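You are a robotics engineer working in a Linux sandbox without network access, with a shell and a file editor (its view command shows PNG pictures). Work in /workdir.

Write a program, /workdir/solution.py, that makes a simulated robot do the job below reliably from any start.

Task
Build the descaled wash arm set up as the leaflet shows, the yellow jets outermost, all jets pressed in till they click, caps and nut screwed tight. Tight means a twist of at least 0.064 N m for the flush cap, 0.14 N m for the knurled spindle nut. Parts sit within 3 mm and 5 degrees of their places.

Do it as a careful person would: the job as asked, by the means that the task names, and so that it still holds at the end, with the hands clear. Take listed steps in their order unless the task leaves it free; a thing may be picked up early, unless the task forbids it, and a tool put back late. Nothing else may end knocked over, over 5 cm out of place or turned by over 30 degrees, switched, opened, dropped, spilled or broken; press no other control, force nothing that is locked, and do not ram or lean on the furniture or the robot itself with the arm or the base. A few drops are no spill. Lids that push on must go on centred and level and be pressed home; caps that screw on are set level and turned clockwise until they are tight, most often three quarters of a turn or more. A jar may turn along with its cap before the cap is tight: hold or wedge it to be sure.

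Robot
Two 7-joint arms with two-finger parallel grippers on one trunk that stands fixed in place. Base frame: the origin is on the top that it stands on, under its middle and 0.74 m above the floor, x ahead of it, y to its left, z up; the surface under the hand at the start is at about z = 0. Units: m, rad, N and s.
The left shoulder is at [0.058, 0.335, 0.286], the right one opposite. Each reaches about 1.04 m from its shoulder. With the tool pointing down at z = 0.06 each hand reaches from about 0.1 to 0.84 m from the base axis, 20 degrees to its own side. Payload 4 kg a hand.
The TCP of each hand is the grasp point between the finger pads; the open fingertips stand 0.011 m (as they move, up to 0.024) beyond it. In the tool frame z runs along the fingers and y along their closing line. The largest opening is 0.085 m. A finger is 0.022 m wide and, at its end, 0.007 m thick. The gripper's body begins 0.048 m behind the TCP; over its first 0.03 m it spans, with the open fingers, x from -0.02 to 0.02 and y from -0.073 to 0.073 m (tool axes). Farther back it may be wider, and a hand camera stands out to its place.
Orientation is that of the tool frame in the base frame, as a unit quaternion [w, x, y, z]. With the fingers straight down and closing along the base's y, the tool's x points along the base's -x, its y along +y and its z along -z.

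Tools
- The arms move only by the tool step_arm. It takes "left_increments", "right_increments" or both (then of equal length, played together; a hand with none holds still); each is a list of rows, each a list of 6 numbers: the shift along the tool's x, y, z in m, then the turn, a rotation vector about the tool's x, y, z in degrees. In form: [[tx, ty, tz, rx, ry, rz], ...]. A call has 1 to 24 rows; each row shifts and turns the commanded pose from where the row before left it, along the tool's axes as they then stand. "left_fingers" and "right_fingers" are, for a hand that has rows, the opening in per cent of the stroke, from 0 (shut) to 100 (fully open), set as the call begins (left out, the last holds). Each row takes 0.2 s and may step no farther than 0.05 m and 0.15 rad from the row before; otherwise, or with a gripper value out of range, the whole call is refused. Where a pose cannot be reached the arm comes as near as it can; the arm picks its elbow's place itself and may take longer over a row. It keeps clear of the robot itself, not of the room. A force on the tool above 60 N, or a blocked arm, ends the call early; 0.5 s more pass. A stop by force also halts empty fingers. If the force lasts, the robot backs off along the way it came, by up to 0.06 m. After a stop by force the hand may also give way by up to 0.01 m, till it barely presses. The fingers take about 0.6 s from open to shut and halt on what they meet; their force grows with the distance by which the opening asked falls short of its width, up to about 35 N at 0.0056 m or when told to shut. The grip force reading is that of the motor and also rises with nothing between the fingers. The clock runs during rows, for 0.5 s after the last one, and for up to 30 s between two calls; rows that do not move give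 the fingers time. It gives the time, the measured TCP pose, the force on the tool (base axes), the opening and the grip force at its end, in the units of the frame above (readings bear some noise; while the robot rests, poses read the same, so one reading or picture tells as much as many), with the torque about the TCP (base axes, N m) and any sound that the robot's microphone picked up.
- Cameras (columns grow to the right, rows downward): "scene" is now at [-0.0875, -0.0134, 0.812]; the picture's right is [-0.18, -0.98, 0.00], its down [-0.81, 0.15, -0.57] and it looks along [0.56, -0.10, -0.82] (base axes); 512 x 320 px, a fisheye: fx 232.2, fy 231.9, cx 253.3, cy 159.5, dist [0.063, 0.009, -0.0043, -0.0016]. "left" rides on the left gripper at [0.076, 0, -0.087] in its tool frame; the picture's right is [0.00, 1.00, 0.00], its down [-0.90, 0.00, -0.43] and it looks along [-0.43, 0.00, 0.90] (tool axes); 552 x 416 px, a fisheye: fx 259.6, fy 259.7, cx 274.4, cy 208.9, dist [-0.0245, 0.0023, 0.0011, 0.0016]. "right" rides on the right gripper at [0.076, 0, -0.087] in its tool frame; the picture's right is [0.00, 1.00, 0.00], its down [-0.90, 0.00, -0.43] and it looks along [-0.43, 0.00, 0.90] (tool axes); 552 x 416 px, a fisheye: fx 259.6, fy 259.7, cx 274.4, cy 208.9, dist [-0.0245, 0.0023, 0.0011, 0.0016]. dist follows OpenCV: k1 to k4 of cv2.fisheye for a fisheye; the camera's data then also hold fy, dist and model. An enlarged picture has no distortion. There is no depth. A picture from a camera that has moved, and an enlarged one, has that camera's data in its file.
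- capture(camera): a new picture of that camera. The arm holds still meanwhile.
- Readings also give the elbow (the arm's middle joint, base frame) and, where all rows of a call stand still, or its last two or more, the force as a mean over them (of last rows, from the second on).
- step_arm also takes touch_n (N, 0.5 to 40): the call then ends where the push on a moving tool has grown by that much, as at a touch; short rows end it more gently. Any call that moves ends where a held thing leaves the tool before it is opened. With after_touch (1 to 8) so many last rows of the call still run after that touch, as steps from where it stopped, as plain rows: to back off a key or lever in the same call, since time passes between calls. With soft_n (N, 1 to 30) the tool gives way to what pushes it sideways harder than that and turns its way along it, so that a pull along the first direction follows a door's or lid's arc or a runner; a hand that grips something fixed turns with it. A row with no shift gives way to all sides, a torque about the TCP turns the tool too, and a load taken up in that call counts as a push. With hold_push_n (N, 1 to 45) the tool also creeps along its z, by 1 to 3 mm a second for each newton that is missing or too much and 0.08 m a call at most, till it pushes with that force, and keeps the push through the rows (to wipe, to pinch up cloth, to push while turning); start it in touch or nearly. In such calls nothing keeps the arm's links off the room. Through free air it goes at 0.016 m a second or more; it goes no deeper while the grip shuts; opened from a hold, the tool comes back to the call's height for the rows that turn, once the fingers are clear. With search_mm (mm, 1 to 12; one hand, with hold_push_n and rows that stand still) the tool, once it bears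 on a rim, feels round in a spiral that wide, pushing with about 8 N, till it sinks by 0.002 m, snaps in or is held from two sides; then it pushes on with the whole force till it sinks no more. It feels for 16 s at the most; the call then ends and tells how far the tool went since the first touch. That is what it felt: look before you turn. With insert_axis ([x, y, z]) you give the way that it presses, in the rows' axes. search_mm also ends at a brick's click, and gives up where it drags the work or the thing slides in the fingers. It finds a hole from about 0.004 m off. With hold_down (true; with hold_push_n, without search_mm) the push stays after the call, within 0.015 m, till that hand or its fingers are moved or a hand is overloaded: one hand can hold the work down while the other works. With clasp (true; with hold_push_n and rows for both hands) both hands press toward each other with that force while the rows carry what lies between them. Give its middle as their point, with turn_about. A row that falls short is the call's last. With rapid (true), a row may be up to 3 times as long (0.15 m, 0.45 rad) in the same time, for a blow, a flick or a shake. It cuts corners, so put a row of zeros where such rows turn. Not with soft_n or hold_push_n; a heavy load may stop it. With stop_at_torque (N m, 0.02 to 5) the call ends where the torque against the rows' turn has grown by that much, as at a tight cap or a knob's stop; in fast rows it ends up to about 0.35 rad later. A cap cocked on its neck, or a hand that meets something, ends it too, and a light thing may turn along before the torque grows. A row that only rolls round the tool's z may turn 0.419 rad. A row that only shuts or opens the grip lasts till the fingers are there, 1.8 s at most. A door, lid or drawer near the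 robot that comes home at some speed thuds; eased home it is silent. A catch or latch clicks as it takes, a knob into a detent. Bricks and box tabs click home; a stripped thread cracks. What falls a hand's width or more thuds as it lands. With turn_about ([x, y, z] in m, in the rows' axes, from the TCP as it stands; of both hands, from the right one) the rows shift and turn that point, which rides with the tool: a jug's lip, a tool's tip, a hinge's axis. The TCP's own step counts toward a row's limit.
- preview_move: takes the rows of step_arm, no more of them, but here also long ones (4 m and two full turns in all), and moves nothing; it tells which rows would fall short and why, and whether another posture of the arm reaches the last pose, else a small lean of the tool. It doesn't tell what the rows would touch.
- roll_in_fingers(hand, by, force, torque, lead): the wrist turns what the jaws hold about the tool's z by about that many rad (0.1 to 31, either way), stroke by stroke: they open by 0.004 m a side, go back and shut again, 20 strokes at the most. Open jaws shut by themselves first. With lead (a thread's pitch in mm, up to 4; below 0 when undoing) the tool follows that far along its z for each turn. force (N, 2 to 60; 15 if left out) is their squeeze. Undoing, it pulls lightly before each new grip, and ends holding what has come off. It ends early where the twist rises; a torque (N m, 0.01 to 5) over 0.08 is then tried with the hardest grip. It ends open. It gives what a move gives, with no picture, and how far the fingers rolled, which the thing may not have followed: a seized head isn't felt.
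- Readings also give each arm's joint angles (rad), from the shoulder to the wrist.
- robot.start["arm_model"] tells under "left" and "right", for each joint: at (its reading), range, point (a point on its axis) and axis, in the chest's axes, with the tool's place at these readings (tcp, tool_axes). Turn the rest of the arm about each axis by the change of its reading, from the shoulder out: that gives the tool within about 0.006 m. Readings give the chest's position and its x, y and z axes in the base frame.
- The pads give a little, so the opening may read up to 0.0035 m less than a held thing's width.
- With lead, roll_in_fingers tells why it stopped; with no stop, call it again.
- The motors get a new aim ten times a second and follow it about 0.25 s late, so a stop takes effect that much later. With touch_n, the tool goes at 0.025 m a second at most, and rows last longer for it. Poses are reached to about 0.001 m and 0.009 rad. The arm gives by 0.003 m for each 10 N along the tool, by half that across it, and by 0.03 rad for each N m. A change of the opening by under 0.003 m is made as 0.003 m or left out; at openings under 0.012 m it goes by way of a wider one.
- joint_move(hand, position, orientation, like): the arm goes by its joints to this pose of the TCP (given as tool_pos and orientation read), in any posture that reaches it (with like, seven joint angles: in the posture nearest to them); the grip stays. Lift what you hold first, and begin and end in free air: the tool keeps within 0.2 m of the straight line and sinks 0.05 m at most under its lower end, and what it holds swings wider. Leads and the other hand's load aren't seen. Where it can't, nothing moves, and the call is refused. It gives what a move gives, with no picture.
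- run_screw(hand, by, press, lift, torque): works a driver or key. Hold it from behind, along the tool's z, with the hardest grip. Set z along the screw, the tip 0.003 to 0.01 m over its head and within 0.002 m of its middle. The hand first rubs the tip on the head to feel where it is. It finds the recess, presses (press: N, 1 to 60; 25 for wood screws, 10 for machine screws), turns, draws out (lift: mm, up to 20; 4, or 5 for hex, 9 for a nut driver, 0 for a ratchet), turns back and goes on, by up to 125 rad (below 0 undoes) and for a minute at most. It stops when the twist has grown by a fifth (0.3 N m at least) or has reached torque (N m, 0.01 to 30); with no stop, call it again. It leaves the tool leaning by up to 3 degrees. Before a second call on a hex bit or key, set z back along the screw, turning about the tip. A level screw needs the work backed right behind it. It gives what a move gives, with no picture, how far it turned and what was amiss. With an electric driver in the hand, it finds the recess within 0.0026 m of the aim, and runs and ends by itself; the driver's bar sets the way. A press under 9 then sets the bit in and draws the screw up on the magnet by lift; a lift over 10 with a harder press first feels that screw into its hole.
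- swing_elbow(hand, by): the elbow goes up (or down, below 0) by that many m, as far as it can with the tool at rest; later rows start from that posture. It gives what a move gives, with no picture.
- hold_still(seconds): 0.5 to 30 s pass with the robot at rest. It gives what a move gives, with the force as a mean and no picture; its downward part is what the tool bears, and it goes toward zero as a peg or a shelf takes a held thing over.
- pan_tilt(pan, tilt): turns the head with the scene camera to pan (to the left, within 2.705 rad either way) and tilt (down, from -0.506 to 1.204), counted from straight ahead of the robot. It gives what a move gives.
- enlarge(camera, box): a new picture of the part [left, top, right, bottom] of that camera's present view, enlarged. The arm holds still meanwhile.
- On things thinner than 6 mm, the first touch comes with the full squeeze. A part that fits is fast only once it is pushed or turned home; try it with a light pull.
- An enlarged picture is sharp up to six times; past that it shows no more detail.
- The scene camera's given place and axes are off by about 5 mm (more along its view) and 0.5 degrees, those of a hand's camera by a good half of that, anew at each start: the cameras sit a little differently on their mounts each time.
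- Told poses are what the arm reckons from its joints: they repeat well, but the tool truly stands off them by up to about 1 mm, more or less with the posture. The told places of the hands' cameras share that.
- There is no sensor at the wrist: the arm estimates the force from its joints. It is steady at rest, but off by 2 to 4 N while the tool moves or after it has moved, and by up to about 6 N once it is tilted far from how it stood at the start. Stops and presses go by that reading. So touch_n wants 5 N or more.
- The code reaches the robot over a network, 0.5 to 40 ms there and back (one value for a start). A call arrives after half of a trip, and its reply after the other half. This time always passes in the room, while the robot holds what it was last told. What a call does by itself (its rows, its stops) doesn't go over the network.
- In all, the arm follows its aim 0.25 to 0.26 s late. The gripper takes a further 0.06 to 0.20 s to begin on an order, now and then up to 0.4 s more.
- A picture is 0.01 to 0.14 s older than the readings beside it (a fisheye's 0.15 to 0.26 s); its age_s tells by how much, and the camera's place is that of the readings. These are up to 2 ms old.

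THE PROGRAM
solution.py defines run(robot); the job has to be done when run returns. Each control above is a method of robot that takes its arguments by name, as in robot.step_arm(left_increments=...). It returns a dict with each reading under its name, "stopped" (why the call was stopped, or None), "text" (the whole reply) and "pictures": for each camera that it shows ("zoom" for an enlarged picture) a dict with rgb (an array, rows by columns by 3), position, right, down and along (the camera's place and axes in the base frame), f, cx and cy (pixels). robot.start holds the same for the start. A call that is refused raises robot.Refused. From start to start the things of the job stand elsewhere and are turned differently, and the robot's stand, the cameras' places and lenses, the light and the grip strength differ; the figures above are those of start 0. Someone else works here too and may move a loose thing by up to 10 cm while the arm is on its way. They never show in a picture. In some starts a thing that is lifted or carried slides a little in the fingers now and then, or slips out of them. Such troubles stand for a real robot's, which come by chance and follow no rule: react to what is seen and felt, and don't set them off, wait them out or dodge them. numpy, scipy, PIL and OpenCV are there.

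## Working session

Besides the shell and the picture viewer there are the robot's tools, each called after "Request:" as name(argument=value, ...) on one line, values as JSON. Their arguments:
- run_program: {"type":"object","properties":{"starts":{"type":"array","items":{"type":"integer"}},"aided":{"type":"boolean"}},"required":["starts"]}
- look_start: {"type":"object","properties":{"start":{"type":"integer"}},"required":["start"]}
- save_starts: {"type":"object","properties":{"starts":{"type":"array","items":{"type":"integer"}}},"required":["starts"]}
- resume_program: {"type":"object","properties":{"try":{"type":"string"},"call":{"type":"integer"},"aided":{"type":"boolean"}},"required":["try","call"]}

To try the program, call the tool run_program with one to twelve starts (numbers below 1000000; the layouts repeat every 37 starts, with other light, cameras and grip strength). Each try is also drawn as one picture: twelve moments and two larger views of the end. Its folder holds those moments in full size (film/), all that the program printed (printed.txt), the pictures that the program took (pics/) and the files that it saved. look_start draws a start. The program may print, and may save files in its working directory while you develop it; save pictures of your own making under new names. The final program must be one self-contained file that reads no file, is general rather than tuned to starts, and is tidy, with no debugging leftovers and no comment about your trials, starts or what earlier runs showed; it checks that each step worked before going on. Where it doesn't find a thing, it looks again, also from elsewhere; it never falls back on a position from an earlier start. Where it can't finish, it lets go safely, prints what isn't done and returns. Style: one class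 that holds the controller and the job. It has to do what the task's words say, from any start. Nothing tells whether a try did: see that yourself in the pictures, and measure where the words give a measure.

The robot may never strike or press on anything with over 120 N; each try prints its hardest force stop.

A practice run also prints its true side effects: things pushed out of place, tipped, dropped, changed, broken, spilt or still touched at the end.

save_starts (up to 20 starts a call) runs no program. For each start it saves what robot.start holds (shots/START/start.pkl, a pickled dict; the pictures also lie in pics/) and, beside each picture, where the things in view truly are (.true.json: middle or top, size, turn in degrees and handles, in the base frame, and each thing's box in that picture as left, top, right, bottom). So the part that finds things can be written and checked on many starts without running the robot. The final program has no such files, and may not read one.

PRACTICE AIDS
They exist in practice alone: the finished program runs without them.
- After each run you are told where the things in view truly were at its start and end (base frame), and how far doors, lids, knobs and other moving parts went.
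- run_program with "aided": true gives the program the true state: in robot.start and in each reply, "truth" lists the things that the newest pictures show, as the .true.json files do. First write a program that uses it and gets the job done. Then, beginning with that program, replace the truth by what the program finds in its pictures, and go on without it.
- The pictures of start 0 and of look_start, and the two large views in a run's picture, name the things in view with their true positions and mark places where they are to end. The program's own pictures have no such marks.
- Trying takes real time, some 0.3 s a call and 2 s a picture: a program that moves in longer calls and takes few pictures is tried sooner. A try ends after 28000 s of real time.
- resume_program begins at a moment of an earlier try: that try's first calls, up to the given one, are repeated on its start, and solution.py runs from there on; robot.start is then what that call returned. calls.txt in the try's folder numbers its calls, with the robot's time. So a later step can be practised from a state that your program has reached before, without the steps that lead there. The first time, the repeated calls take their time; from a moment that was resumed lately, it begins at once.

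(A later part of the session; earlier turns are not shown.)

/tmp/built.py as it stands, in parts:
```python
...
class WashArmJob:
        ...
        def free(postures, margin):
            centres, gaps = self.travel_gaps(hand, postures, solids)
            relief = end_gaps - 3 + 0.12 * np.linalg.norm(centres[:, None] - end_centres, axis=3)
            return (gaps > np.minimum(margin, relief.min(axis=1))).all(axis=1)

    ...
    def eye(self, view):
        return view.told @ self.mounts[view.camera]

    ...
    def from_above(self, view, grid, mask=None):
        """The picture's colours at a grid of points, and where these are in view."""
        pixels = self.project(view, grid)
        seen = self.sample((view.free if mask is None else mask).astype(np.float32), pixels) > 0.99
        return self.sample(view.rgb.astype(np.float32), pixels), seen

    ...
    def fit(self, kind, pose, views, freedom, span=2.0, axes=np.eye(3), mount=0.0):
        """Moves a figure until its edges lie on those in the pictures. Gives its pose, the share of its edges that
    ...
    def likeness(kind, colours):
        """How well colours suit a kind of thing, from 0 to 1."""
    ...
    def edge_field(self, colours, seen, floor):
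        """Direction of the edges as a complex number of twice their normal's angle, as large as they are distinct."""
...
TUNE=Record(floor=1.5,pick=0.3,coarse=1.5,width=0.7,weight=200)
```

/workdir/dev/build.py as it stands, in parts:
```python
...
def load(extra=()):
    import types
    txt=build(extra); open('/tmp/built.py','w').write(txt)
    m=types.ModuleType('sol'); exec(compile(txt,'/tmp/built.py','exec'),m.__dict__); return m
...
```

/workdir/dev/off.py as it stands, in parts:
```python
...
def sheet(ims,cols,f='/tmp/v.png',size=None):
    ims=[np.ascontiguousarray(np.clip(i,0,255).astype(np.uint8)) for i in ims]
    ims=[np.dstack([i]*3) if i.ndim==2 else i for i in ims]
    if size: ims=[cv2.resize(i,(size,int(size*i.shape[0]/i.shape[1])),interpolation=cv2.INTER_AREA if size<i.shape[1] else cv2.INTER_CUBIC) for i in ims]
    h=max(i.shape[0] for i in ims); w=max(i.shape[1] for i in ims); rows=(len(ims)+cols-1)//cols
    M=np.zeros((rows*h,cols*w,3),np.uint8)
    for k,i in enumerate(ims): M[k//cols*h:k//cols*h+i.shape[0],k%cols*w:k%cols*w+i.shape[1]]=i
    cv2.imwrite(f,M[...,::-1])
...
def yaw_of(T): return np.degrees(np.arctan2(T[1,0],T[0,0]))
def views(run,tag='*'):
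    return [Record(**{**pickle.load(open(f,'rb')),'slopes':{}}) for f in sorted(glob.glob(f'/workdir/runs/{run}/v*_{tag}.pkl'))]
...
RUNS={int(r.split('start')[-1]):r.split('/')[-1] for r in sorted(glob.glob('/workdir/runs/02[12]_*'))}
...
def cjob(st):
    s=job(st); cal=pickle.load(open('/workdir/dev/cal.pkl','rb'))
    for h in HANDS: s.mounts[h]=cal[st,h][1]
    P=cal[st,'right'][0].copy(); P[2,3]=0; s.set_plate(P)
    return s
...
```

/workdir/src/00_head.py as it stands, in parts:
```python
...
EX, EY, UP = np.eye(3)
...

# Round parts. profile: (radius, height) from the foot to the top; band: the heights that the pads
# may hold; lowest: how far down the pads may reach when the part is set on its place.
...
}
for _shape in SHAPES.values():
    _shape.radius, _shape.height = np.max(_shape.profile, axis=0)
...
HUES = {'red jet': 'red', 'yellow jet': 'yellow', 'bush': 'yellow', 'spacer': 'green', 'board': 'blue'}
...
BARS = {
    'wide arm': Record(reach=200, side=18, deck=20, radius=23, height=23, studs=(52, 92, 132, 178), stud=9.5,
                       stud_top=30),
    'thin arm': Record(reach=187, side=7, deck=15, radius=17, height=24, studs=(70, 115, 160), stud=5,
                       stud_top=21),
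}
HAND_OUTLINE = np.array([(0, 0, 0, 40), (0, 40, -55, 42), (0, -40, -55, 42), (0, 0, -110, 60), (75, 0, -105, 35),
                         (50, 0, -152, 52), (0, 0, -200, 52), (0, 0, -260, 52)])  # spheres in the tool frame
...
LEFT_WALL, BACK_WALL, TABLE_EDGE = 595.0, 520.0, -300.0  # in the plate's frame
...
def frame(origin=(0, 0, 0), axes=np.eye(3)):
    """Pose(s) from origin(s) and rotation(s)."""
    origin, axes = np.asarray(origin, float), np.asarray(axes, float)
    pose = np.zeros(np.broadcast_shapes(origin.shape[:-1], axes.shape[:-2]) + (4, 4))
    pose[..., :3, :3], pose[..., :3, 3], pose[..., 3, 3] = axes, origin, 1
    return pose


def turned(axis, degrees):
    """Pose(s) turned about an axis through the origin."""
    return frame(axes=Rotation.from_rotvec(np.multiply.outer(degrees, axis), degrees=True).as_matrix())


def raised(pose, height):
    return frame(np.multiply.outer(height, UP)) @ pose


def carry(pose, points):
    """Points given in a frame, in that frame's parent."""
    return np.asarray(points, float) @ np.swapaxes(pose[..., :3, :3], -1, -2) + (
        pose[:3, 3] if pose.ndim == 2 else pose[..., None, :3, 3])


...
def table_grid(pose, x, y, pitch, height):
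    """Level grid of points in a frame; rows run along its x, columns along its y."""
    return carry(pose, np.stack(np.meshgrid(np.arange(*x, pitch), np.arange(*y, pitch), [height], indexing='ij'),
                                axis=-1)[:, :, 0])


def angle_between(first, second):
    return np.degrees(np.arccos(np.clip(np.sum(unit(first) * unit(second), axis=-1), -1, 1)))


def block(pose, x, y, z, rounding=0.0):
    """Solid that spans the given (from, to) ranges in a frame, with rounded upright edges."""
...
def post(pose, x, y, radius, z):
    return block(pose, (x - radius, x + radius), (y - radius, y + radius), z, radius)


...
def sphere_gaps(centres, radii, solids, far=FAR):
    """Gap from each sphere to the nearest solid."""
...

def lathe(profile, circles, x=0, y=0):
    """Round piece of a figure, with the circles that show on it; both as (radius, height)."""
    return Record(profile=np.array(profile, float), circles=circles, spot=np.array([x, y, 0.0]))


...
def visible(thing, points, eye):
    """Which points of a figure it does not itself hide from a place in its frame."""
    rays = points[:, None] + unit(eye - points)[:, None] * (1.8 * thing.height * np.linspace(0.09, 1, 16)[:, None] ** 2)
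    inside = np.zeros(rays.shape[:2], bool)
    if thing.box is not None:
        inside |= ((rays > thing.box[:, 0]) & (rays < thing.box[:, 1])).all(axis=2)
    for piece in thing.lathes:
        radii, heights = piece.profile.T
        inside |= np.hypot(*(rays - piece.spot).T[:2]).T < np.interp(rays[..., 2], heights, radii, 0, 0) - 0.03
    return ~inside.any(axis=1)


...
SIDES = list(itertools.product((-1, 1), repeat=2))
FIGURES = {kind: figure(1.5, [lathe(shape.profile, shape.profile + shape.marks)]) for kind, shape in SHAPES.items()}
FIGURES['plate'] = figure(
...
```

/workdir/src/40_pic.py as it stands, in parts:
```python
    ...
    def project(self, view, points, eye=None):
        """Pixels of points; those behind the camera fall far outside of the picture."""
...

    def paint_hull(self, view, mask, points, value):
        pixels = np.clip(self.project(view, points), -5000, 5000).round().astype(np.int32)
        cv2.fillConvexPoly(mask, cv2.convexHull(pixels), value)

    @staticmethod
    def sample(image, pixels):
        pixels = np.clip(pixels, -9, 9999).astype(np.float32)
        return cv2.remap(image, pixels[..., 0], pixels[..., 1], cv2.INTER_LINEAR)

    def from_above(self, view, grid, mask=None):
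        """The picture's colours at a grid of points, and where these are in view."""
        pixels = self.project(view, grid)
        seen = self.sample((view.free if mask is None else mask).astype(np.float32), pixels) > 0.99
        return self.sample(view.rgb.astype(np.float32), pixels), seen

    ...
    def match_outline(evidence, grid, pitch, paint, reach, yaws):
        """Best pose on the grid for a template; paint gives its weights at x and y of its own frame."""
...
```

View /tmp/v.png

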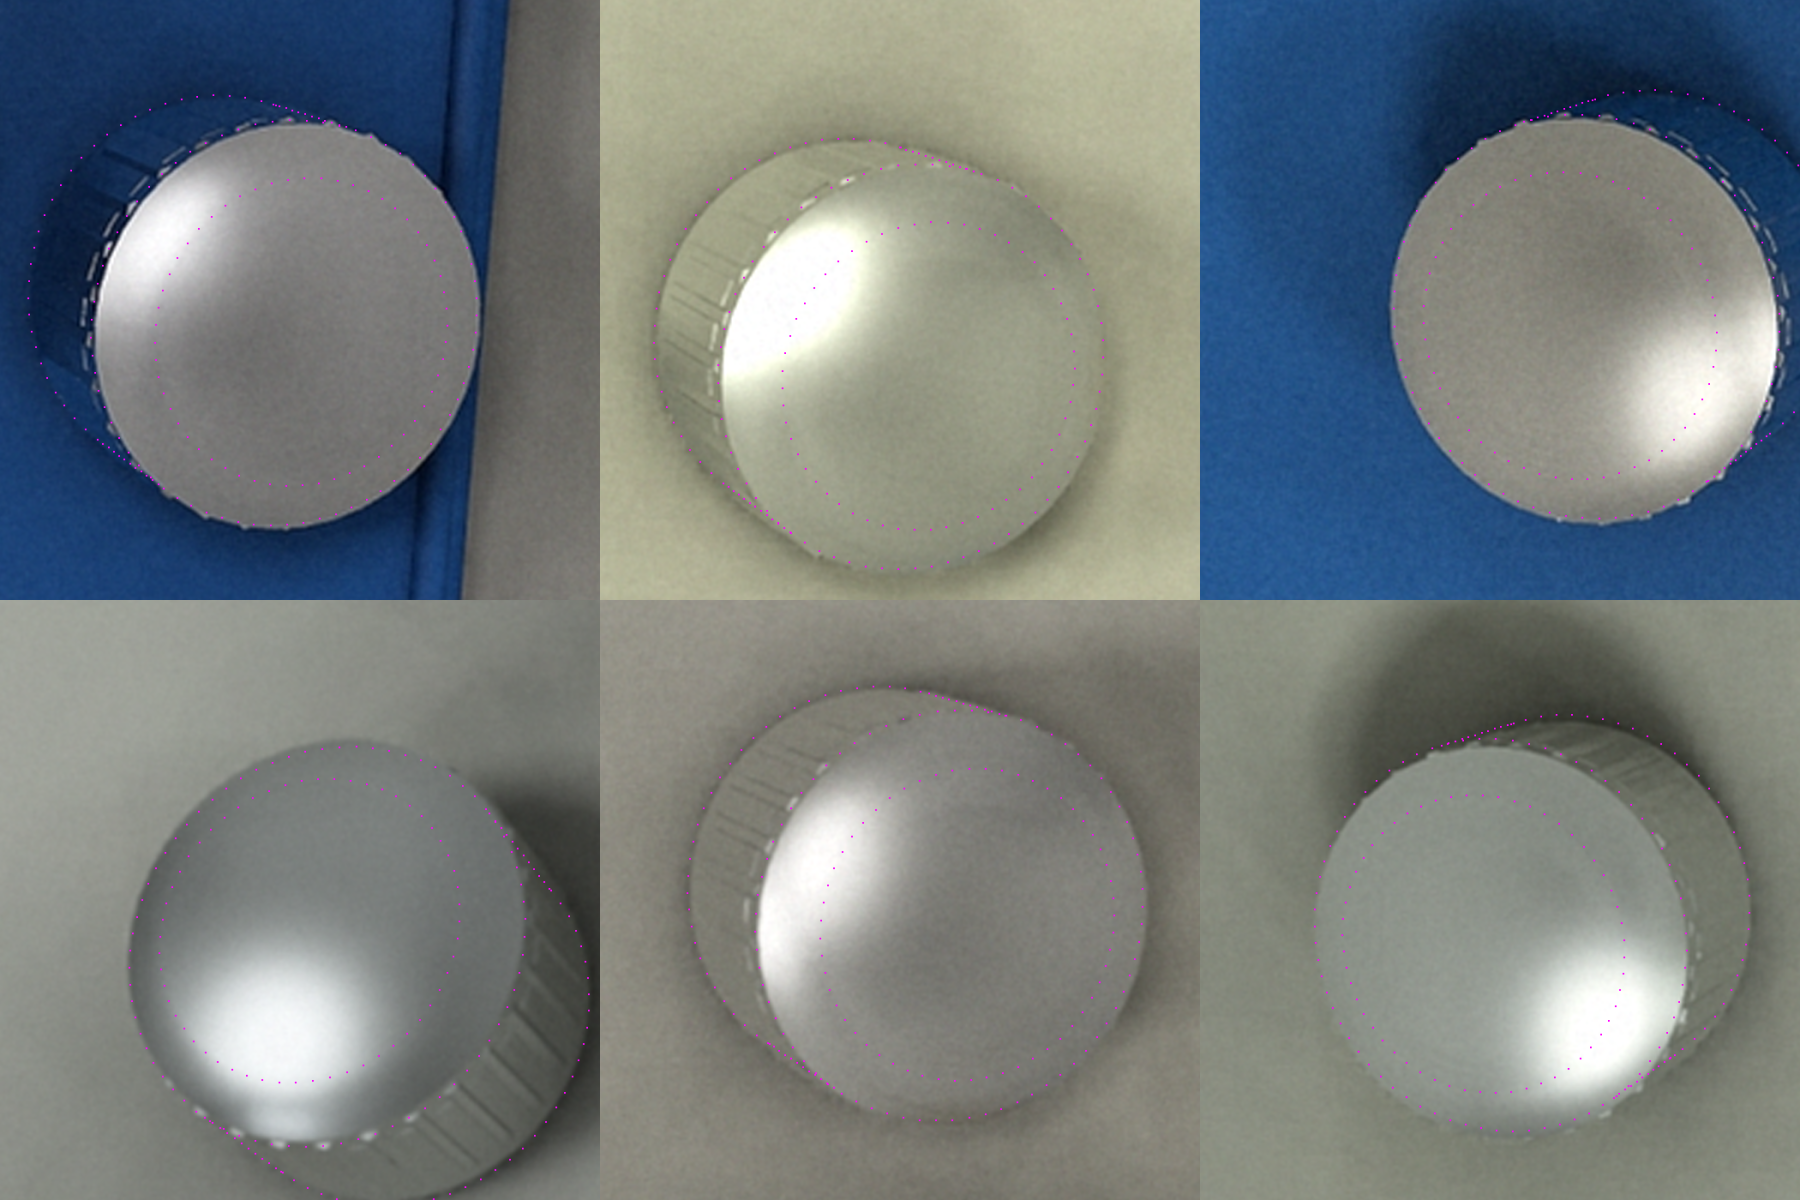

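```bash
cd /workdir && python3 - <<'E'
p='src/00_head.py'; t=open(p).read()
old=t[t.index("# Round parts."):t.index("for _shape in")]
new='''# Round parts. profile: (radius, height) from the foot to the top; circles: those that show as edges; band: the
# heights that the pads may hold; lowest: how far down the pads may reach when the part is set on its place.
JET = dict(profile=[(4, 0), (5, 1.3), (5, 9), (9.5, 9), (9.5, 21), (6, 26)], band=(10, 21), lowest=2.0,
           circles=[(4, 0), (9.5, 9), (9.5, 21), (6, 26), (2.75, 26)], bore=0, symmetric=False)
SHAPES = {
    'washer': Record(profile=[(15.9, 0), (15.9, 8)], circles=[(15.9, 0.2), (15.9, 7.9), (6.45, 0.5), (6.45, 7.5)],
                     band=(0.5, 7.5), lowest=1.3, bore=6.7, symmetric=True, count=2),
    'spacer': Record(profile=[(15.9, 0), (15.9, 24)], circles=[(15.9, 0.2), (15.9, 23.9), (6.5, 0.7), (6.5, 23.3)],
                     band=(6, 23.5), lowest=4.0, bore=6.8, symmetric=True, count=1),
    'bush': Record(profile=[(9.55, 0), (9.7, 18), (14.95, 18), (14.95, 27)], band=(18, 26.5), lowest=19.0, bore=7.1,
                   circles=[(9.55, 0.2), (14.95, 18.1), (14.95, 26.9), (6.7, 1.2), (6.7, 25.8)], symmetric=False, count=2),
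    'cap': Record(profile=[(14.1, 0), (14.1, 16), (12, 18)], circles=[(14.1, 0.3), (14.1, 16), (12, 18), (8.5, 0)],
                  band=(3, 16), lowest=3.0, bore=0, symmetric=False, count=2),
    'nut': Record(profile=[(16, 0), (16, 18.5), (5, 22)], circles=[(16, 0), (16, 18.5), (5.5, 0)], band=(3, 18.5),
                  lowest=3.0, bore=0, symmetric=False, count=1),
    'red jet': Record(count=4, **JET),
    'yellow jet': Record(count=2, **JET),
}
'''
t=t.replace(old,new)
t=t.replace("def lathe(profile, circles, x=0, y=0):","def lathe(profile, circles, x=0, y=0, bore=0):").replace("circles=circles, spot=np.array([x, y, 0.0]))","circles=circles, spot=np.array([x, y, 0.0]), bore=bore)")
t=t.replace("""        inside |= np.hypot(*(rays - piece.spot).T[:2]).T < np.interp(rays[..., 2], heights, radii, 0, 0) - 0.03
""","""        out = np.hypot(*(rays - piece.spot).T[:2]).T
        inside |= (out >= piece.bore) & (out < np.interp(rays[..., 2], heights, radii, 0, 0) - 0.03)
""")
t=t.replace("[lathe(shape.profile, shape.profile + shape.marks)]","[lathe(shape.profile, shape.circles, bore=shape.bore)]")
open(p,'w').write(t)
E
cat > /tmp/b.py <<'E'
from off import *
ims=[]
for st in (1,22):
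    s=cjob(st); vs=views(RUNS[st],'sweep')
    g=table_grid(s.plate,(-270,380),(-480,480),1,10); acc=0;w=0
    for v in vs:
        c,seen=s.from_above(v,g); e=s.eye(v)[:3,3]; k=seen*np.exp(-(np.linalg.norm(g[...,:2]-e[:2],axis=2)/70)**2)
        acc=acc+c*k[...,None]; w=w+k
    ims.append((acc/np.maximum(w,1e-30)[...,None])[::-1,::-1])
s=cjob(22); L=frame((580,66,0))@turned(UP,-5)@frame((-96.5,0,0))@turned(EY,29-90)
for v in [s.lenses['scene']]+views(RUNS[22],'sweep')[5:6]:
    g=table_grid(L,(-40,340),(-260,260),0.6,0); ims.append(s.from_above(v,g)[0][::-1,::-1])
sheet(ims,2)
E
./pp /tmp/b.py
```

```text
(no output)
```

View /tmp/v.png

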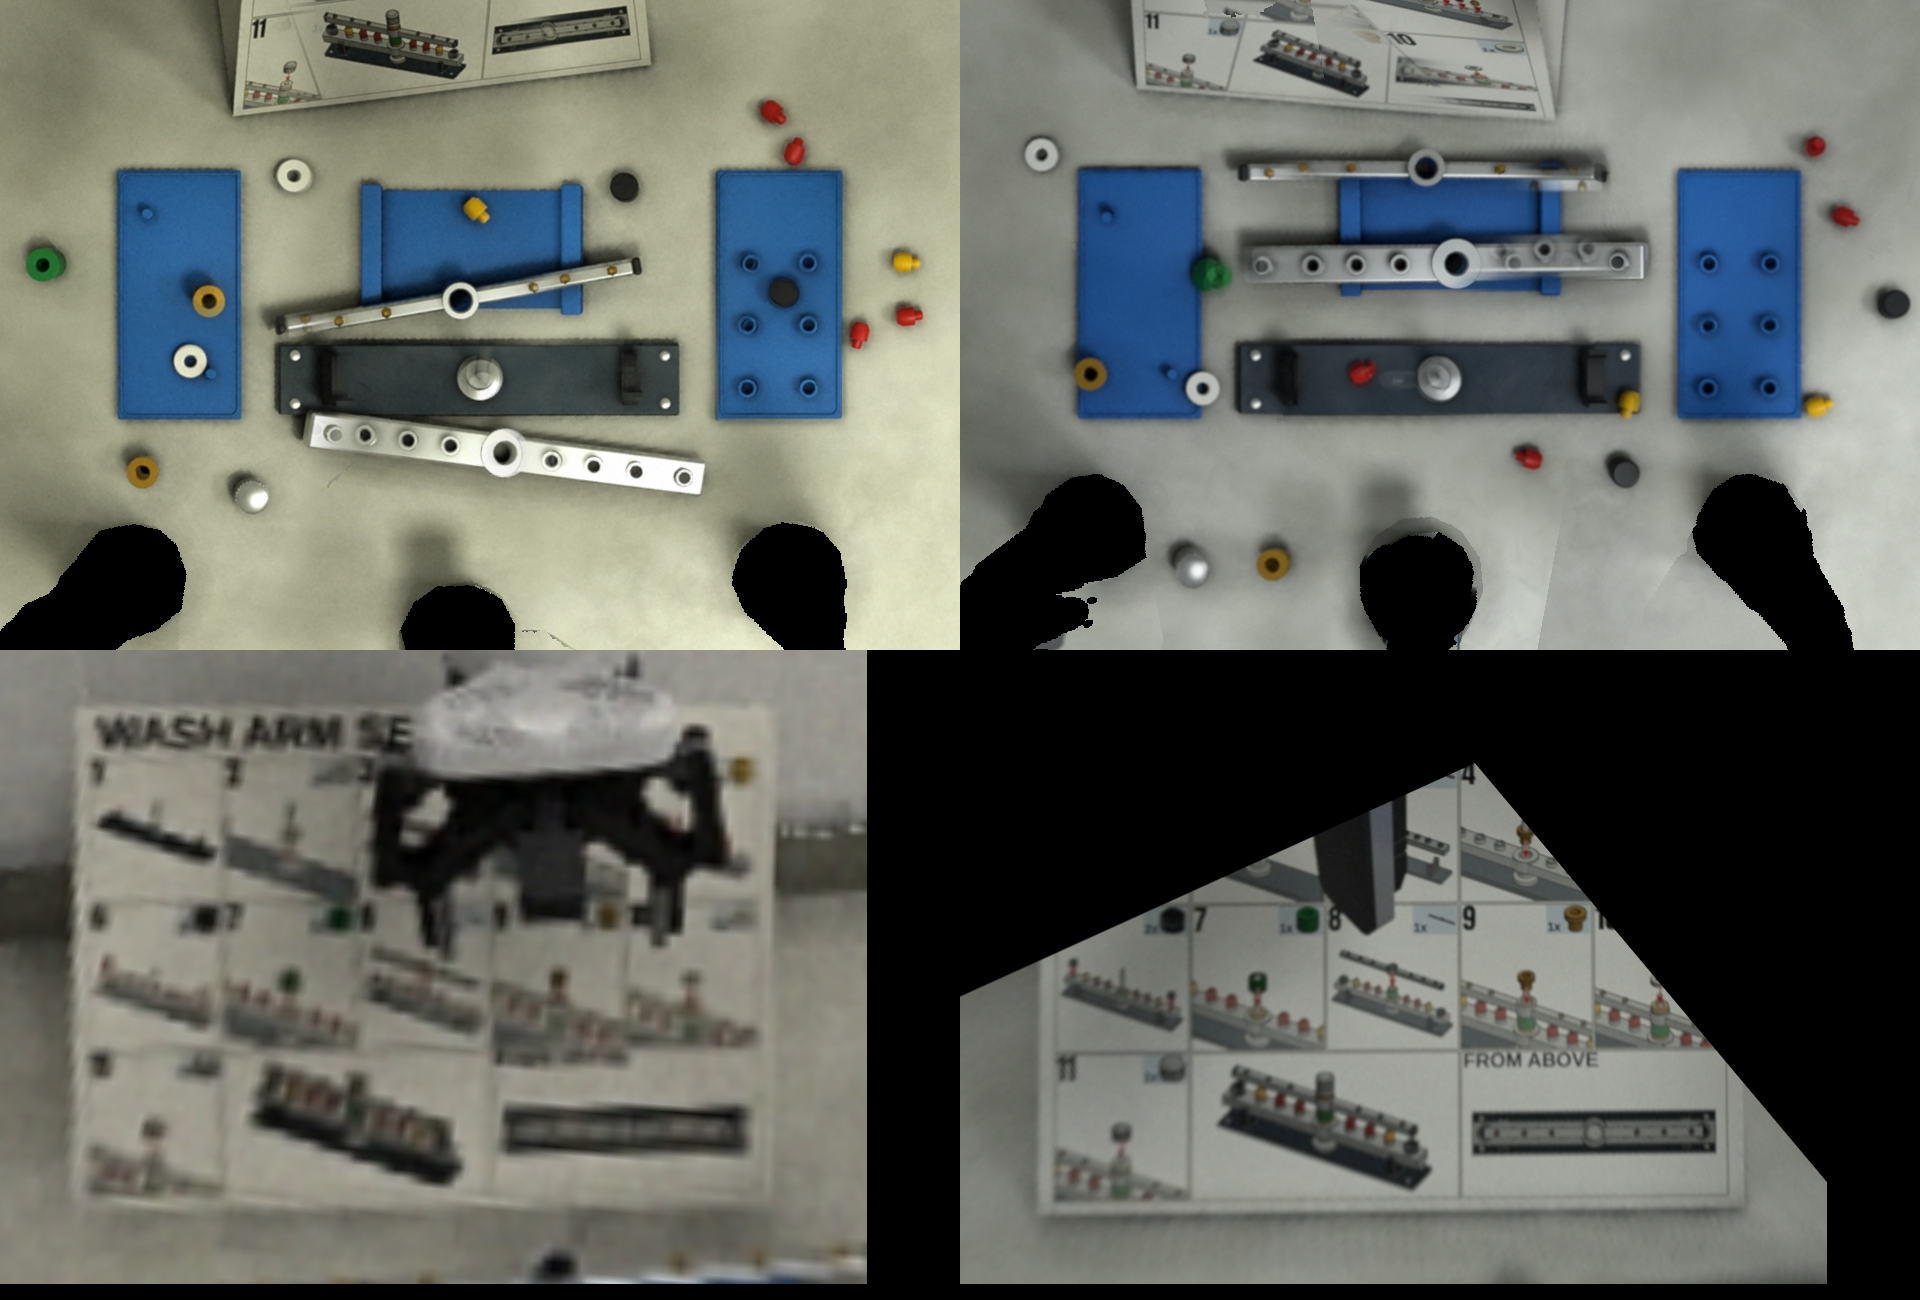

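```bash
cd /workdir && python3 - <<'E'
p='src/00_head.py'; t=open(p).read()
t=t.replace("HAND_OUTLINE =","""# The blue boards: the stretch of the plate's y in which each is sought, its half length and width, its blocks as
# x and y ranges and top, and its posts as x, y, radius and top.
BOARDS = [
    Record(zone=(-470, -140), size=(125, 62.5), blocks=[((-125, 125), (-62.5, 62.5), 8.5)],
           posts=[(x, y, 9, 19) for x in (-93, -31, 31) for y in (-30, 30)]),
    Record(zone=(140, 470), size=(125, 62.5), blocks=[((-125, 125), (-62.5, 62.5), 8.5)],
           posts=[(80, 32, 5.5, 24), (-80, -32, 5.5, 24)]),
    Record(zone=(-210, 210), size=(62, 110), posts=[],
           blocks=[((-60, 60), (-100, 100), 5), ((-65, 65), (90, 110), 14), ((-65, 65), (-110, -90), 14)]),
]
# The leaflet leans back from its lower edge. Its boldest print, as strokes from and to (up the sheet, along it).
LEAFLET_LEAN, LEAFLET_HEIGHT, LEAFLET_REACH = 29.0, 302.0, 211.0
LEAFLET_PRINT = [((40, -50), (40, -192)), ((60, -50), (60, -192)), ((58, 100), (23, -16)), ((288, 200), (288, 20)),
                 ((236, 197), (218, 134))]
HAND_OUTLINE =""")
open(p,'w').write(t)
p='src/40_pic.py'; t=open(p).read()
old=t[t.index("    def paint_hull"):t.index("    @staticmethod\n    def sample")]
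t=t.replace(old,"")
t=t.replace('''    def from_above(self, view, grid, mask=None):''','''    def from_above(self, view, grid):''').replace("(view.free if mask is None else mask).astype","view.free.astype")
open(p,'w').write(t)
E
cat > src/43_find.py <<'E'

    # ---- Finding things in wide views

    def find_leaflet(self, views):
        """The leaflet as a solid, from its boldest print."""
        dark = np.vstack([np.linspace(*stroke, 8) for stroke in LEAFLET_PRINT])
        light = np.array([(up, y) for up in (22, 74) for y in np.linspace(-50, -192, 8)] + [(50, -204), (50, -32)] * 2
                         + [(up + 15 * side, y) for up, y in dark[32:] for side in (-1, 1)]
                         + [(up - 19, y + 4) for up, y in dark[16:24]])
        points = np.column_stack([np.vstack([dark, light]), np.zeros(len(dark) + len(light))])
        weights = np.append(np.full(len(dark), 1 / len(dark)), np.full(len(light), -1 / len(light)))
        shades = []
        for view in views:
            grey = cv2.GaussianBlur(view.rgb.mean(axis=2, dtype=np.float32), (0, 0), 2)
            paper = cv2.dilate(grey, np.ones((51, 51), np.uint8))
            shades.append(np.clip(2 * (0.75 - grey / (paper + 1)) / 0.3, -0.5, 1) * view.free)
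        best = self.plate @ frame((280, -30, 0))
        for steps in ((np.arange(-90, 91, 10), np.arange(-200, 201, 10), np.arange(-18, 19, 3)),
                      (np.arange(-8, 9, 2), np.arange(-12, 13, 3), np.arange(-3, 3.1, 0.75))):
            x, y, yaw = np.array(list(itertools.product(*steps))).T
            poses = best @ frame(np.column_stack([x, y, 0 * x])) @ turned(UP, yaw)
            places = carry(poses @ turned(EY, LEAFLET_LEAN - 90), points)
            best = poses[np.argmax(sum(self.sample(shade, self.project(view, places)) @ weights
                                       for view, shade in zip(views, shades)))]
        reach = (-LEAFLET_REACH - 4, LEAFLET_REACH + 4)
        return [block(best @ turned(EY, LEAFLET_LEAN), (-4, 40), reach, (0, LEAFLET_HEIGHT + 5)),
                block(best, (40, 195), reach, (0, 70))]

    def mosaic(self, views, grid, evidence):
        """Evidence drawn from the colours on a level grid, mainly from the view that is most nearly overhead."""
        total, weight = 0.0, 1e-9
        for view in views:
            colours, seen = self.from_above(view, grid)
            share = seen * np.exp(-(angle_between(view.told[:3, 3] - grid, UP) / 20) ** 2)
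            total, weight = total + share * evidence(colours), weight + share
        return total / weight

    def find_boards(self, views):
        """The blue boards and the arm rest, as solids."""
        solids = []
        for board in BOARDS:
            grid = table_grid(self.plate, (-160, 340), board.zone, 2.0, 8)
            blue = self.mosaic(views, grid, lambda colours: self.likeness('board', colours))

            def paint(x, y, size=board.size):
                outside = np.maximum(np.abs(x) - size[0], np.abs(y) - size[1])
                return np.select([outside < -12, outside < 0, outside < 10], [0.2, 1.0, -1.0])
            score, pose = self.match_outline(blue, grid, 2.0, paint, 140, np.arange(-30, 30.1, 1))
            if score > 0.3:
                solids += [block(pose, x, y, (0, top)) for x, y, top in board.blocks]
                solids += [post(pose, x, y, radius, (0, top)) for x, y, radius, top in board.posts]
        return solids

    def find_bar(self, kind, views):
        """A wash arm, by its row of dark ports or brass nozzles; None if the pictures don't show it."""
        bar, pitch = BARS[kind], 2.0
        disc, small = (cv2.getStructuringElement(cv2.MORPH_ELLIPSE, (size, size)) for size in (11, 5))

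        def studs(colours):
            if kind == 'thin arm':
                brass = self.likeness('bush', colours).astype(np.float32)
                return cv2.dilate(cv2.morphologyEx(brass, cv2.MORPH_TOPHAT, disc[::2, ::2].repeat(2, 0)), small)
            around = cv2.morphologyEx(colours, cv2.MORPH_CLOSE, disc)
            holes = np.clip((0.65 - colours.max(axis=2) / (around.min(axis=2) + 1)) / 0.2, 0, 1)
            return cv2.dilate((holes * self.likeness('washer', around)).astype(np.float32), small)

        def paint(x, y):
            off = np.hypot(x[..., None], np.abs(y)[..., None] - bar.studs).min(axis=2)
            return np.select([off < 5, (off > 15) & (off < 19)], [1.0, -0.2])
        grid = table_grid(self.plate, (-260, 380), (-400, 400), pitch, bar.stud_top + 9)
        score, pose = self.match_outline(self.mosaic(views, grid, studs), grid, pitch, paint, 200,
                                         np.arange(-90, 90, 1.0))
        middle = carry(pose, 20 * UP)
        views = sorted(views, key=lambda view: angle_between(middle - view.told[:3, 3], view.told[:3, 2]))[:3]
        found = max((self.fit(kind, raised(pose, height), views, (5, 5, 6, 2, 4, 1.5), span, pose[:3, :3])
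                     for height in (2, 8, 14) for span in (3, 7)), key=lambda fit: fit.support)
        found.score = score
        return found

    def spots(self, view):
        """Places in a picture where round parts may lie, as (kinds, place)."""
        pitch, found = 1.5, []
        eye = self.eye(view)
        middle = carry(np.linalg.inv(self.plate), eye[:3, 3] - eye[:3, 2] * eye[2, 3] / min(eye[2, 2], -0.3))
        grid = table_grid(self.plate, *(middle[:2, None] + (-340, 340)), pitch, 13)
        colours, seen = self.from_above(view, grid)
        seen &= (angle_between(eye[:3, 3] - grid, UP) < 50) & (carry(np.linalg.inv(self.plate), grid)[..., 0] > TABLE_EDGE)
        field, rings = self.edge_field(colours, seen, TUNE.coarse), []
        for turn in np.exp(2j * np.pi * np.arange(20) / 20):
            rim = (field / turn ** 2).real
            rings.append(np.max([np.roll(rim, (-round(step.real), -round(step.imag)), (0, 1))
                                 for step in turn * np.arange(12.5, 18, pitch) / pitch], axis=0))
        rings = np.sort(np.clip(rings, 0, 0.5), axis=0)[2:14].mean(axis=0) / 0.5
        disc = cv2.getStructuringElement(cv2.MORPH_ELLIPSE, (11, 11)).astype(np.float32)
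        for kinds in (('red jet',), ('yellow jet', 'bush'), ('spacer',), ('cap', 'washer', 'nut')):
            if kinds[0] in HUES:
                scores = cv2.GaussianBlur(seen * self.likeness(kinds[0], colours), (0, 0), 6 / pitch)
            else:
                tinted = np.max([self.likeness(kind, colours) for kind in HUES], axis=0)
                scores = rings * (cv2.filter2D(tinted, -1, disc / disc.sum()) < 0.6)
            for _ in range(12):
                cell = np.unravel_index(np.argmax(scores), scores.shape)
                if scores[cell] < 0.4:
                    break
                found.append(Record(kinds=kinds, place=grid[cell], score=scores[cell]))
                scores[np.linalg.norm(grid - grid[cell], axis=2) < 18] = 0
        return found

    def shows(self, view, place, solids):
        """Whether a picture has a free view of a place."""
        around = place + np.array([(x, y, 0) for x in (-12, 0, 12) for y in (-12, 0, 12)])
        sight = np.linspace(place, view.told[:3, 3], 120)[:80]
        return (self.sample(view.free, self.project(view, around)[None]).all()
                and sphere_gaps(sight, 0, solids, 5.0).min() > 0)

    def recognise(self, kinds, views, place, reach, pitch):
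        """The round part that best explains the pictures near a place."""
        fits = [Record(support=0.0)]
        for kind in kinds:
            guesses = self.guesses(kind, views, place, reach, pitch)
            for score, pose in guesses:
                if score > max(guesses[0][0] - 0.1, 0.05):
                    fits.append(self.fit(kind, pose, views, (2, 2, 2, 10, 10, 10)))
                    fits[-1].support *= self.suits(fits[-1], views)
        return max(fits, key=lambda fit: fit.support)

    def suits(self, part, views):
        """How well the colours in the pictures suit a round part at its pose, from 0 to 1."""
        core = carry(part.pose, SHAPES[part.kind].core)[None]
        shares = [self.likeness(part.kind, colours[seen]) for colours, seen in (
            self.from_above(view, core) for view in views)]
        return min(np.concatenate(shares + [[0]]).mean() / 0.6, 1.0)

    def find_parts(self, views, solids):
        """The round parts that the pictures show, apart from the solids."""
        tall = [solid for solid in solids if solid.high[2] > 20]
        spots = [spot for view in views for spot in self.spots(view) if self.shows(view, spot.place, tall)]
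        parts, tried = [], []
        for spot in sorted(spots, key=lambda spot: -spot.score):
            if any(np.linalg.norm((spot.place - place)[:2]) < near for place, near in tried):
                continue
            useful = sorted((view for view in views if self.shows(view, spot.place, tall)),
                            key=lambda view: np.linalg.norm(view.told[:3, 3] - spot.place))[:3]
            part = self.recognise(spot.kinds, useful, spot.place, 10, 1.1)
            tried.append((spot.place, 7))
            part.spot, part.n = spot, len(useful)
            if part.support > 0.2:
                parts.append(part)
            if part.support > 0.5:
                tried.append((self.middle(part), 16))
        return parts

    @staticmethod
    def middle(part):
        return carry(part.pose, FIGURES[part.kind].height / 2 * UP)
E
cat > /tmp/c.py <<'E'
from off import *
ims=[]
for st,r in list(RUNS.items())[int(sys.argv[1])::2]:
    if st in (2,4): continue
    s=cjob(st); vs=views(r,'sweep'); truth=[Record(kind=k,pose=p) for k,p in map(from_truth,pickle.load(open(f'/workdir/runs/{r}/known.pkl','rb')))]
    t=time.time(); L=s.find_leaflet(vs); t1=time.time(); B=s.find_boards(vs); t2=time.time(); s.fixtures=L+B
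    inv=np.linalg.inv(s.plate)
    out=f'== {st} leaf {carry(inv,L[1].centre)[:2]} {yaw_of(inv[:3,:3]@L[1].axes):.1f} boards '+str([(carry(inv,b.centre)[:2].round(),round(yaw_of(inv[:3,:3]@b.axes))) for b in B if b.half[0]>55 and b.half[1]>55]).replace('array','')
    print(out)
    for k in BARS:
        f=s.find_bar(k,vs); tr=[p for p in truth if p.kind==k][0]; s.parts.append(f)
        print('  ',k,'%.2f %.2f'%(f.score,f.support),f.pose[:3,3]-tr.pose[:3,3],'yaw %.1f tilt %.1f'%((yaw_of(f.pose)-yaw_of(tr.pose)+90)%180-90,angle_between(f.pose[:3,2],UP)))
    t3=time.time(); ps=s.find_parts(vs,s.solids()); good=[];bad=[]
    for p in ps:
        m=[q for q in truth if q.kind in SHAPES and np.linalg.norm(s.middle(q)-s.middle(p))<8 and q.kind==p.kind]
        if m:
            m[0].hit=1; good.append(p.support); e=np.linalg.norm(s.middle(m[0])-s.middle(p)); te=angle_between(p.pose[:3,2],UP)-angle_between(m[0].pose[:3,2],UP)
            if e>3 or abs(te)>8 or p.support<.5: print('   off',p.kind,'%.2f e %.1f tilt %.0f n %d'%(p.support,e,te,p.n))
        else: bad.append((p.kind,round(float(p.support),2),p.n,carry(inv,s.middle(p)).round()))
    print('   true',np.sort(good)[:4],'false',str(sorted(bad,key=lambda b:-b[1])[:3]).replace('array',''),'missed',[(q.kind,carry(inv,s.middle(q)).round()) for q in truth if q.kind in SHAPES and not hasattr(q,'hit')],'t %.1f %.1f %.1f %.1f'%(t1-t,t2-t1,t3-t2,time.time()-t3),flush=True)
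E
(./pp /tmp/c.py 0 > /tmp/o0 2>&1 & ./pp /tmp/c.py 1 > /tmp/o1 2>&1; wait); cat /tmp/o0 /tmp/o1
```

```text
== 1 leaf [408.99  51.04] 6.8 boards [(([  84., -300.]), 0), (([ 84., 300.]), 1), (([128.,   8.]), -1)]
   wide arm 0.95 0.44 [ 0.74 -0.53  0.18] yaw -0.3 tilt 4.9
   thin arm 1.00 0.58 [ 0.61 -0.51  0.28] yaw -0.2 tilt 0.5
   off nut 0.43 e 2.3 tilt 13 n 3
   off nut 0.48 e 2.4 tilt 13 n 3
   off red jet 0.46 e 1.6 tilt 1 n 3
   off red jet 0.46 e 0.8 tilt 5 n 3
   off red jet 0.46 e 2.1 tilt 1 n 2
   off yellow jet 0.38 e 4.0 tilt 62 n 2
   off nut 0.37 e 4.7 tilt 12 n 3
   off red jet 0.47 e 1.2 tilt 7 n 2
   off nut 0.47 e 2.4 tilt 13 n 3
   off spacer 0.40 e 6.6 tilt 26 n 3
   off bush 0.64 e 2.9 tilt 15 n 2
   true [0.37 0.38 0.4  0.43] false [('bush', 0.42, 2, ([-89., 343.,  16.])), ('nut', 0.34, 2, ([ 223., -315.,   15.])), ('nut', 0.34, 1, ([-88., 553.,  16.]))] missed [] t 0.4 0.7 5.1 26.8
== 20 leaf [374.71  56.5 ] -6.7 boards [(([  62., -296.]), -1), (([ 84., 300.]), 0), (([154.,  -2.]), 1)]
   wide arm 0.95 0.51 [ 1.61  0.06 -1.11] yaw -0.2 tilt 1.7
   thin arm 0.99 0.62 [2.7 0.2 1.2] yaw -0.2 tilt 7.8
   off cap 0.47 e 2.8 tilt 15 n 2
   off nut 0.52 e 4.3 tilt 3 n 2
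   off red jet 0.39 e 5.0 tilt 81 n 3
   off red jet 0.28 e 5.6 tilt 85 n 3
   off yellow jet 0.37 e 4.1 tilt 61 n 2
   off red jet 0.36 e 3.5 tilt 78 n 3
   off yellow jet 0.38 e 3.9 tilt 80 n 2
   off red jet 0.42 e 4.1 tilt 70 n 2
   off spacer 0.46 e 5.4 tilt 24 n 3
   true [0.28 0.36 0.37 0.38] false [('washer', 0.5, 3, ([ 184., -135.,   17.])), ('nut', 0.35, 2, ([ -44., -411.,   16.])), ('washer', 0.33, 3, ([  56., -225.,   12.]))] missed [] t 0.3 0.6 4.8 30.2
== 22 leaf [389.76  82.66] -4.5 boards [(([  86., -300.]), 0), (([ 86., 300.]), 0), (([142., -10.]), 0)]
   wide arm 0.92 0.40 [ 1.38  0.63 -1.56] yaw 0.1 tilt 1.7
   thin arm 1.00 0.34 [0.06 0.13 0.98] yaw 0.6 tilt 0.4
   off washer 0.57 e 2.4 tilt 12 n 3
   off nut 0.39 e 2.5 tilt 10 n 2
   off bush 0.36 e 5.8 tilt 41 n 3
   off red jet 0.48 e 1.2 tilt -0 n 3
   off yellow jet 0.36 e 4.0 tilt -73 n 3
   off red jet 0.36 e 4.4 tilt 75 n 3
   off yellow jet 0.31 e 5.5 tilt 73 n 3
   off red jet 0.37 e 0.6 tilt -0 n 3
   off red jet 0.46 e 5.5 tilt 80 n 1
   off red jet 0.46 e 1.7 tilt -8 n 2
   off cap 0.31 e 6.1 tilt 39 n 3
   off bush 0.32 e 7.6 tilt 28 n 3
   off red jet 0.37 e 0.6 tilt -0 n 3
   off spacer 0.27 e 7.0 tilt 11 n 3
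   off spacer 0.34 e 7.6 tilt -9 n 3
   off spacer 0.30 e 4.9 tilt 17 n 3
   off spacer 0.49 e 3.0 tilt -9 n 3
   true [0.27 0.3  0.31 0.31] false [('nut', 0.46, 2, ([-180.,  248.,   13.])), ('nut', 0.41, 2, ([ 190., -373.,   14.])), ('spacer', 0.34, 3, ([100., 221.,  19.]))] missed [] t 0.3 0.7 5.1 35.8
== 3 leaf [404.78 -83.58] -8.2 boards [(([  60., -290.]), 2), (([ 84., 300.]), 0), (([126.,   8.]), 1)]
   wide arm 0.93 0.42 [-0.04 -0.1  -0.44] yaw 0.7 tilt 1.2
   thin arm 1.00 0.63 [ 0.81 -0.04  0.55] yaw 0.2 tilt 0.6
   off nut 0.55 e 4.0 tilt 18 n 3
   off yellow jet 0.43 e 3.9 tilt 72 n 3
   off red jet 0.47 e 0.8 tilt -0 n 2
   off yellow jet 0.45 e 3.6 tilt 87 n 2
   off bush 0.47 e 5.7 tilt 30 n 3
   off bush 0.49 e 5.8 tilt 34 n 3
   off bush 0.48 e 5.9 tilt 35 n 3
   off bush 0.63 e 3.5 tilt 12 n 3
   true [0.43 0.45 0.47 0.47] false [('washer', 0.42, 3, ([ 92., 204.,  19.])), ('bush', 0.39, 3, ([ 95., 415.,  16.])), ('nut', 0.35, 3, ([ -46., -152.,   24.]))] missed [] t 0.3 0.7 5.1 28.9
== 7 leaf [393.16   1.2 ] -4.5 boards [(([  78., -294.]), 0), (([ 84., 300.]), 0), (([162.,  16.]), -3)]
   wide arm 0.93 0.43 [ 1.32  1.98 -0.63] yaw -0.1 tilt 1.4
   thin arm 1.00 0.45 [ 1.81  0.86 -0.55] yaw -0.1 tilt 3.3
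   off red jet 0.45 e 0.8 tilt 1 n 2
   off red jet 0.40 e 6.0 tilt 83 n 2
   off yellow jet 0.45 e 1.8 tilt 0 n 3
   off bush 0.53 e 5.9 tilt 23 n 3
   off bush 0.44 e 7.9 tilt 32 n 3
   off spacer 0.40 e 7.3 tilt 44 n 2
   off bush 0.43 e 6.3 tilt 18 n 2
   off spacer 0.45 e 7.0 tilt 23 n 2
   off spacer 0.41 e 7.0 tilt 26 n 2
   off bush 0.43 e 6.0 tilt 31 n 3
   true [0.4  0.4  0.41 0.43] false [('spacer', 0.36, 2, ([-111.,  317.,   17.])), ('nut', 0.34, 3, ([  46., -364.,   15.])), ('nut', 0.34, 3, ([  68., -218.,   18.]))] missed [] t 0.3 0.6 4.9 34.1
== 14 leaf [393.5   -1.33] -0.8 boards [(([ 100., -288.]), 2), (([ 62., 288.]), 3), (([130.,  -0.]), 1)]
   wide arm 0.91 0.53 [-0.12  0.86 -0.31] yaw 0.0 tilt 0.9
   thin arm 1.00 0.67 [ 1.43 -0.38  1.2 ] yaw 0.1 tilt 1.3
   off yellow jet 0.37 e 5.2 tilt 74 n 3
   off red jet 0.46 e 1.2 tilt 1 n 3
   off yellow jet 0.44 e 0.8 tilt 2 n 3
   off red jet 0.49 e 0.8 tilt 7 n 2
   off bush 0.54 e 4.8 tilt 20 n 3
   off spacer 0.41 e 6.1 tilt 22 n 3
   off cap 0.53 e 2.9 tilt 10 n 2
   off spacer 0.41 e 6.1 tilt 20 n 3
   off spacer 0.44 e 4.5 tilt 17 n 3
   off bush 0.48 e 7.1 tilt 34 n 3
   off spacer 0.26 e 7.0 tilt 31 n 3
   true [0.26 0.37 0.41 0.41] false [('cap', 0.33, 2, ([105., 201.,  15.])), ('nut', 0.3, 3, ([137., 213.,  17.])), ('spacer', 0.29, 3, ([234., 146.,  17.]))] missed [] t 0.4 0.7 5.1 31.5
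== 21 leaf [391.09 -49.19] 2.2 boards [(([  84., -298.]), 0), (([ 86., 298.]), 0), (([128.,   0.]), 1)]
   wide arm 0.95 0.49 [-0.05 -0.48  0.51] yaw 0.1 tilt 1.7
   thin arm 1.00 0.66 [ 0.24 -0.14  1.4 ] yaw 0.0 tilt 3.5
   off cap 0.37 e 3.2 tilt 20 n 3
   off cap 0.38 e 1.7 tilt 6 n 3
   off nut 0.48 e 2.2 tilt 12 n 3
   off nut 0.48 e 2.1 tilt 11 n 3
   off nut 0.48 e 1.6 tilt 9 n 3
   off red jet 0.34 e 4.8 tilt 72 n 3
   off red jet 0.46 e 1.7 tilt 0 n 3
   off yellow jet 0.43 e 3.8 tilt 80 n 3
   off red jet 0.48 e 1.2 tilt 3 n 2
   off yellow jet 0.40 e 5.5 tilt 82 n 3
   off red jet 0.42 e 3.6 tilt 38 n 2
   off spacer 0.37 e 2.6 tilt 5 n 3
   off spacer 0.34 e 5.9 tilt -22 n 3
   off spacer 0.37 e 6.4 tilt 12 n 3
   off spacer 0.29 e 4.0 tilt 11 n 3
   true [0.29 0.34 0.34 0.37] false [('nut', 0.74, 3, ([ -5., 311.,   6.])), ('nut', 0.45, 1, ([ 180., -371.,   17.])), ('bush', 0.39, 3, ([294., 231.,  16.]))] missed [('washer', array([ -4., 312.,  12.]))] t 0.3 0.6 5.0 32.3
== 24 leaf [389.    39.14] -5.2 boards [(([  72., -318.]), -1), (([ 84., 300.]), 1), (([130.,   0.]), -1)]
   wide arm 0.94 0.49 [-0.43 -1.03 -0.32] yaw -0.0 tilt 1.3
   thin arm 1.00 0.62 [ 1.65 -0.63 -0.04] yaw -0.1 tilt 3.3
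   off cap 0.64 e 3.4 tilt 170 n 1
   off nut 0.41 e 1.3 tilt 5 n 3
   off yellow jet 0.39 e 0.9 tilt 3 n 3
   off red jet 0.47 e 1.4 tilt 8 n 3
   off red jet 0.49 e 1.0 tilt 2 n 2
   off red jet 0.57 e 6.3 tilt 78 n 1
   off nut 0.29 e 5.8 tilt 170 n 3
   off spacer 0.47 e 3.3 tilt 21 n 3
   off bush 0.46 e 4.6 tilt 32 n 3
   off bush 0.49 e 7.1 tilt 47 n 3
   true [0.29 0.39 0.41 0.46] false [('nut', 0.42, 3, ([ 71., 135.,  29.])), ('nut', 0.36, 3, ([  80., -237.,   23.])), ('spacer', 0.33, 3, ([-42., 412.,  22.]))] missed [] t 0.3 0.7 5.2 31.6
== 5 leaf [389.91 -66.84] -9.0 boards [(([  86., -300.]), 1), (([ 84., 300.]), 0), (([140., -10.]), -2)]
   wide arm 0.97 0.51 [ 1.42  1.09 -0.73] yaw 0.1 tilt 2.0
   thin arm 1.00 0.44 [ 0.59  1.11 -0.02] yaw 0.2 tilt 0.3
   off cap 0.63 e 4.5 tilt 164 n 1
   off nut 0.46 e 3.1 tilt 34 n 3
   off red jet 0.36 e 5.4 tilt 79 n 3
   off red jet 0.35 e 5.1 tilt 72 n 3
   off yellow jet 0.33 e 5.1 tilt 78 n 3
   off red jet 0.50 e 1.0 tilt 4 n 2
   off red jet 0.48 e 1.9 tilt 1 n 3
   off yellow jet 0.41 e 5.9 tilt 68 n 3
   off bush 0.56 e 7.0 tilt 39 n 2
   off bush 0.43 e 5.3 tilt 25 n 3
   true [0.33 0.35 0.36 0.41] false [('washer', 0.45, 1, ([122., 180.,  14.])), ('spacer', 0.4, 2, ([-114.,  271.,   17.])), ('bush', 0.35, 3, ([-32.,  89.,  18.]))] missed [] t 0.3 0.7 5.0 28.7
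== 9 leaf [375.89 -31.51] -3.8 boards [(([  64., -276.]), 2), (([ 46., 310.]), -5), (([134.,  12.]), -1)]
   wide arm 0.91 0.61 [-0.83  1.05 -1.06] yaw 0.4 tilt 0.5
   thin arm 1.00 0.67 [-0.02  1.66  0.86] yaw 0.5 tilt 0.2
   off nut 0.60 e 3.4 tilt 11 n 3
   off cap 0.49 e 1.4 tilt 1 n 3
   off red jet 0.38 e 5.0 tilt 83 n 3
   off yellow jet 0.41 e 2.6 tilt 35 n 2
   off red jet 0.46 e 1.2 tilt 1 n 3
   off yellow jet 0.43 e 0.9 tilt 0 n 2
   off red jet 0.50 e 1.7 tilt 0 n 3
   off spacer 0.37 e 2.4 tilt 1 n 3
   off bush 0.43 e 5.6 tilt 24 n 3
   off spacer 0.34 e 4.4 tilt 1 n 3
   true [0.34 0.37 0.38 0.41] false [('bush', 0.55, 2, ([250., 303.,  17.])), ('nut', 0.53, 3, ([-46., 180.,  16.])), ('nut', 0.42, 2, ([106., 232.,  18.]))] missed [] t 0.3 0.6 4.9 35.4
```

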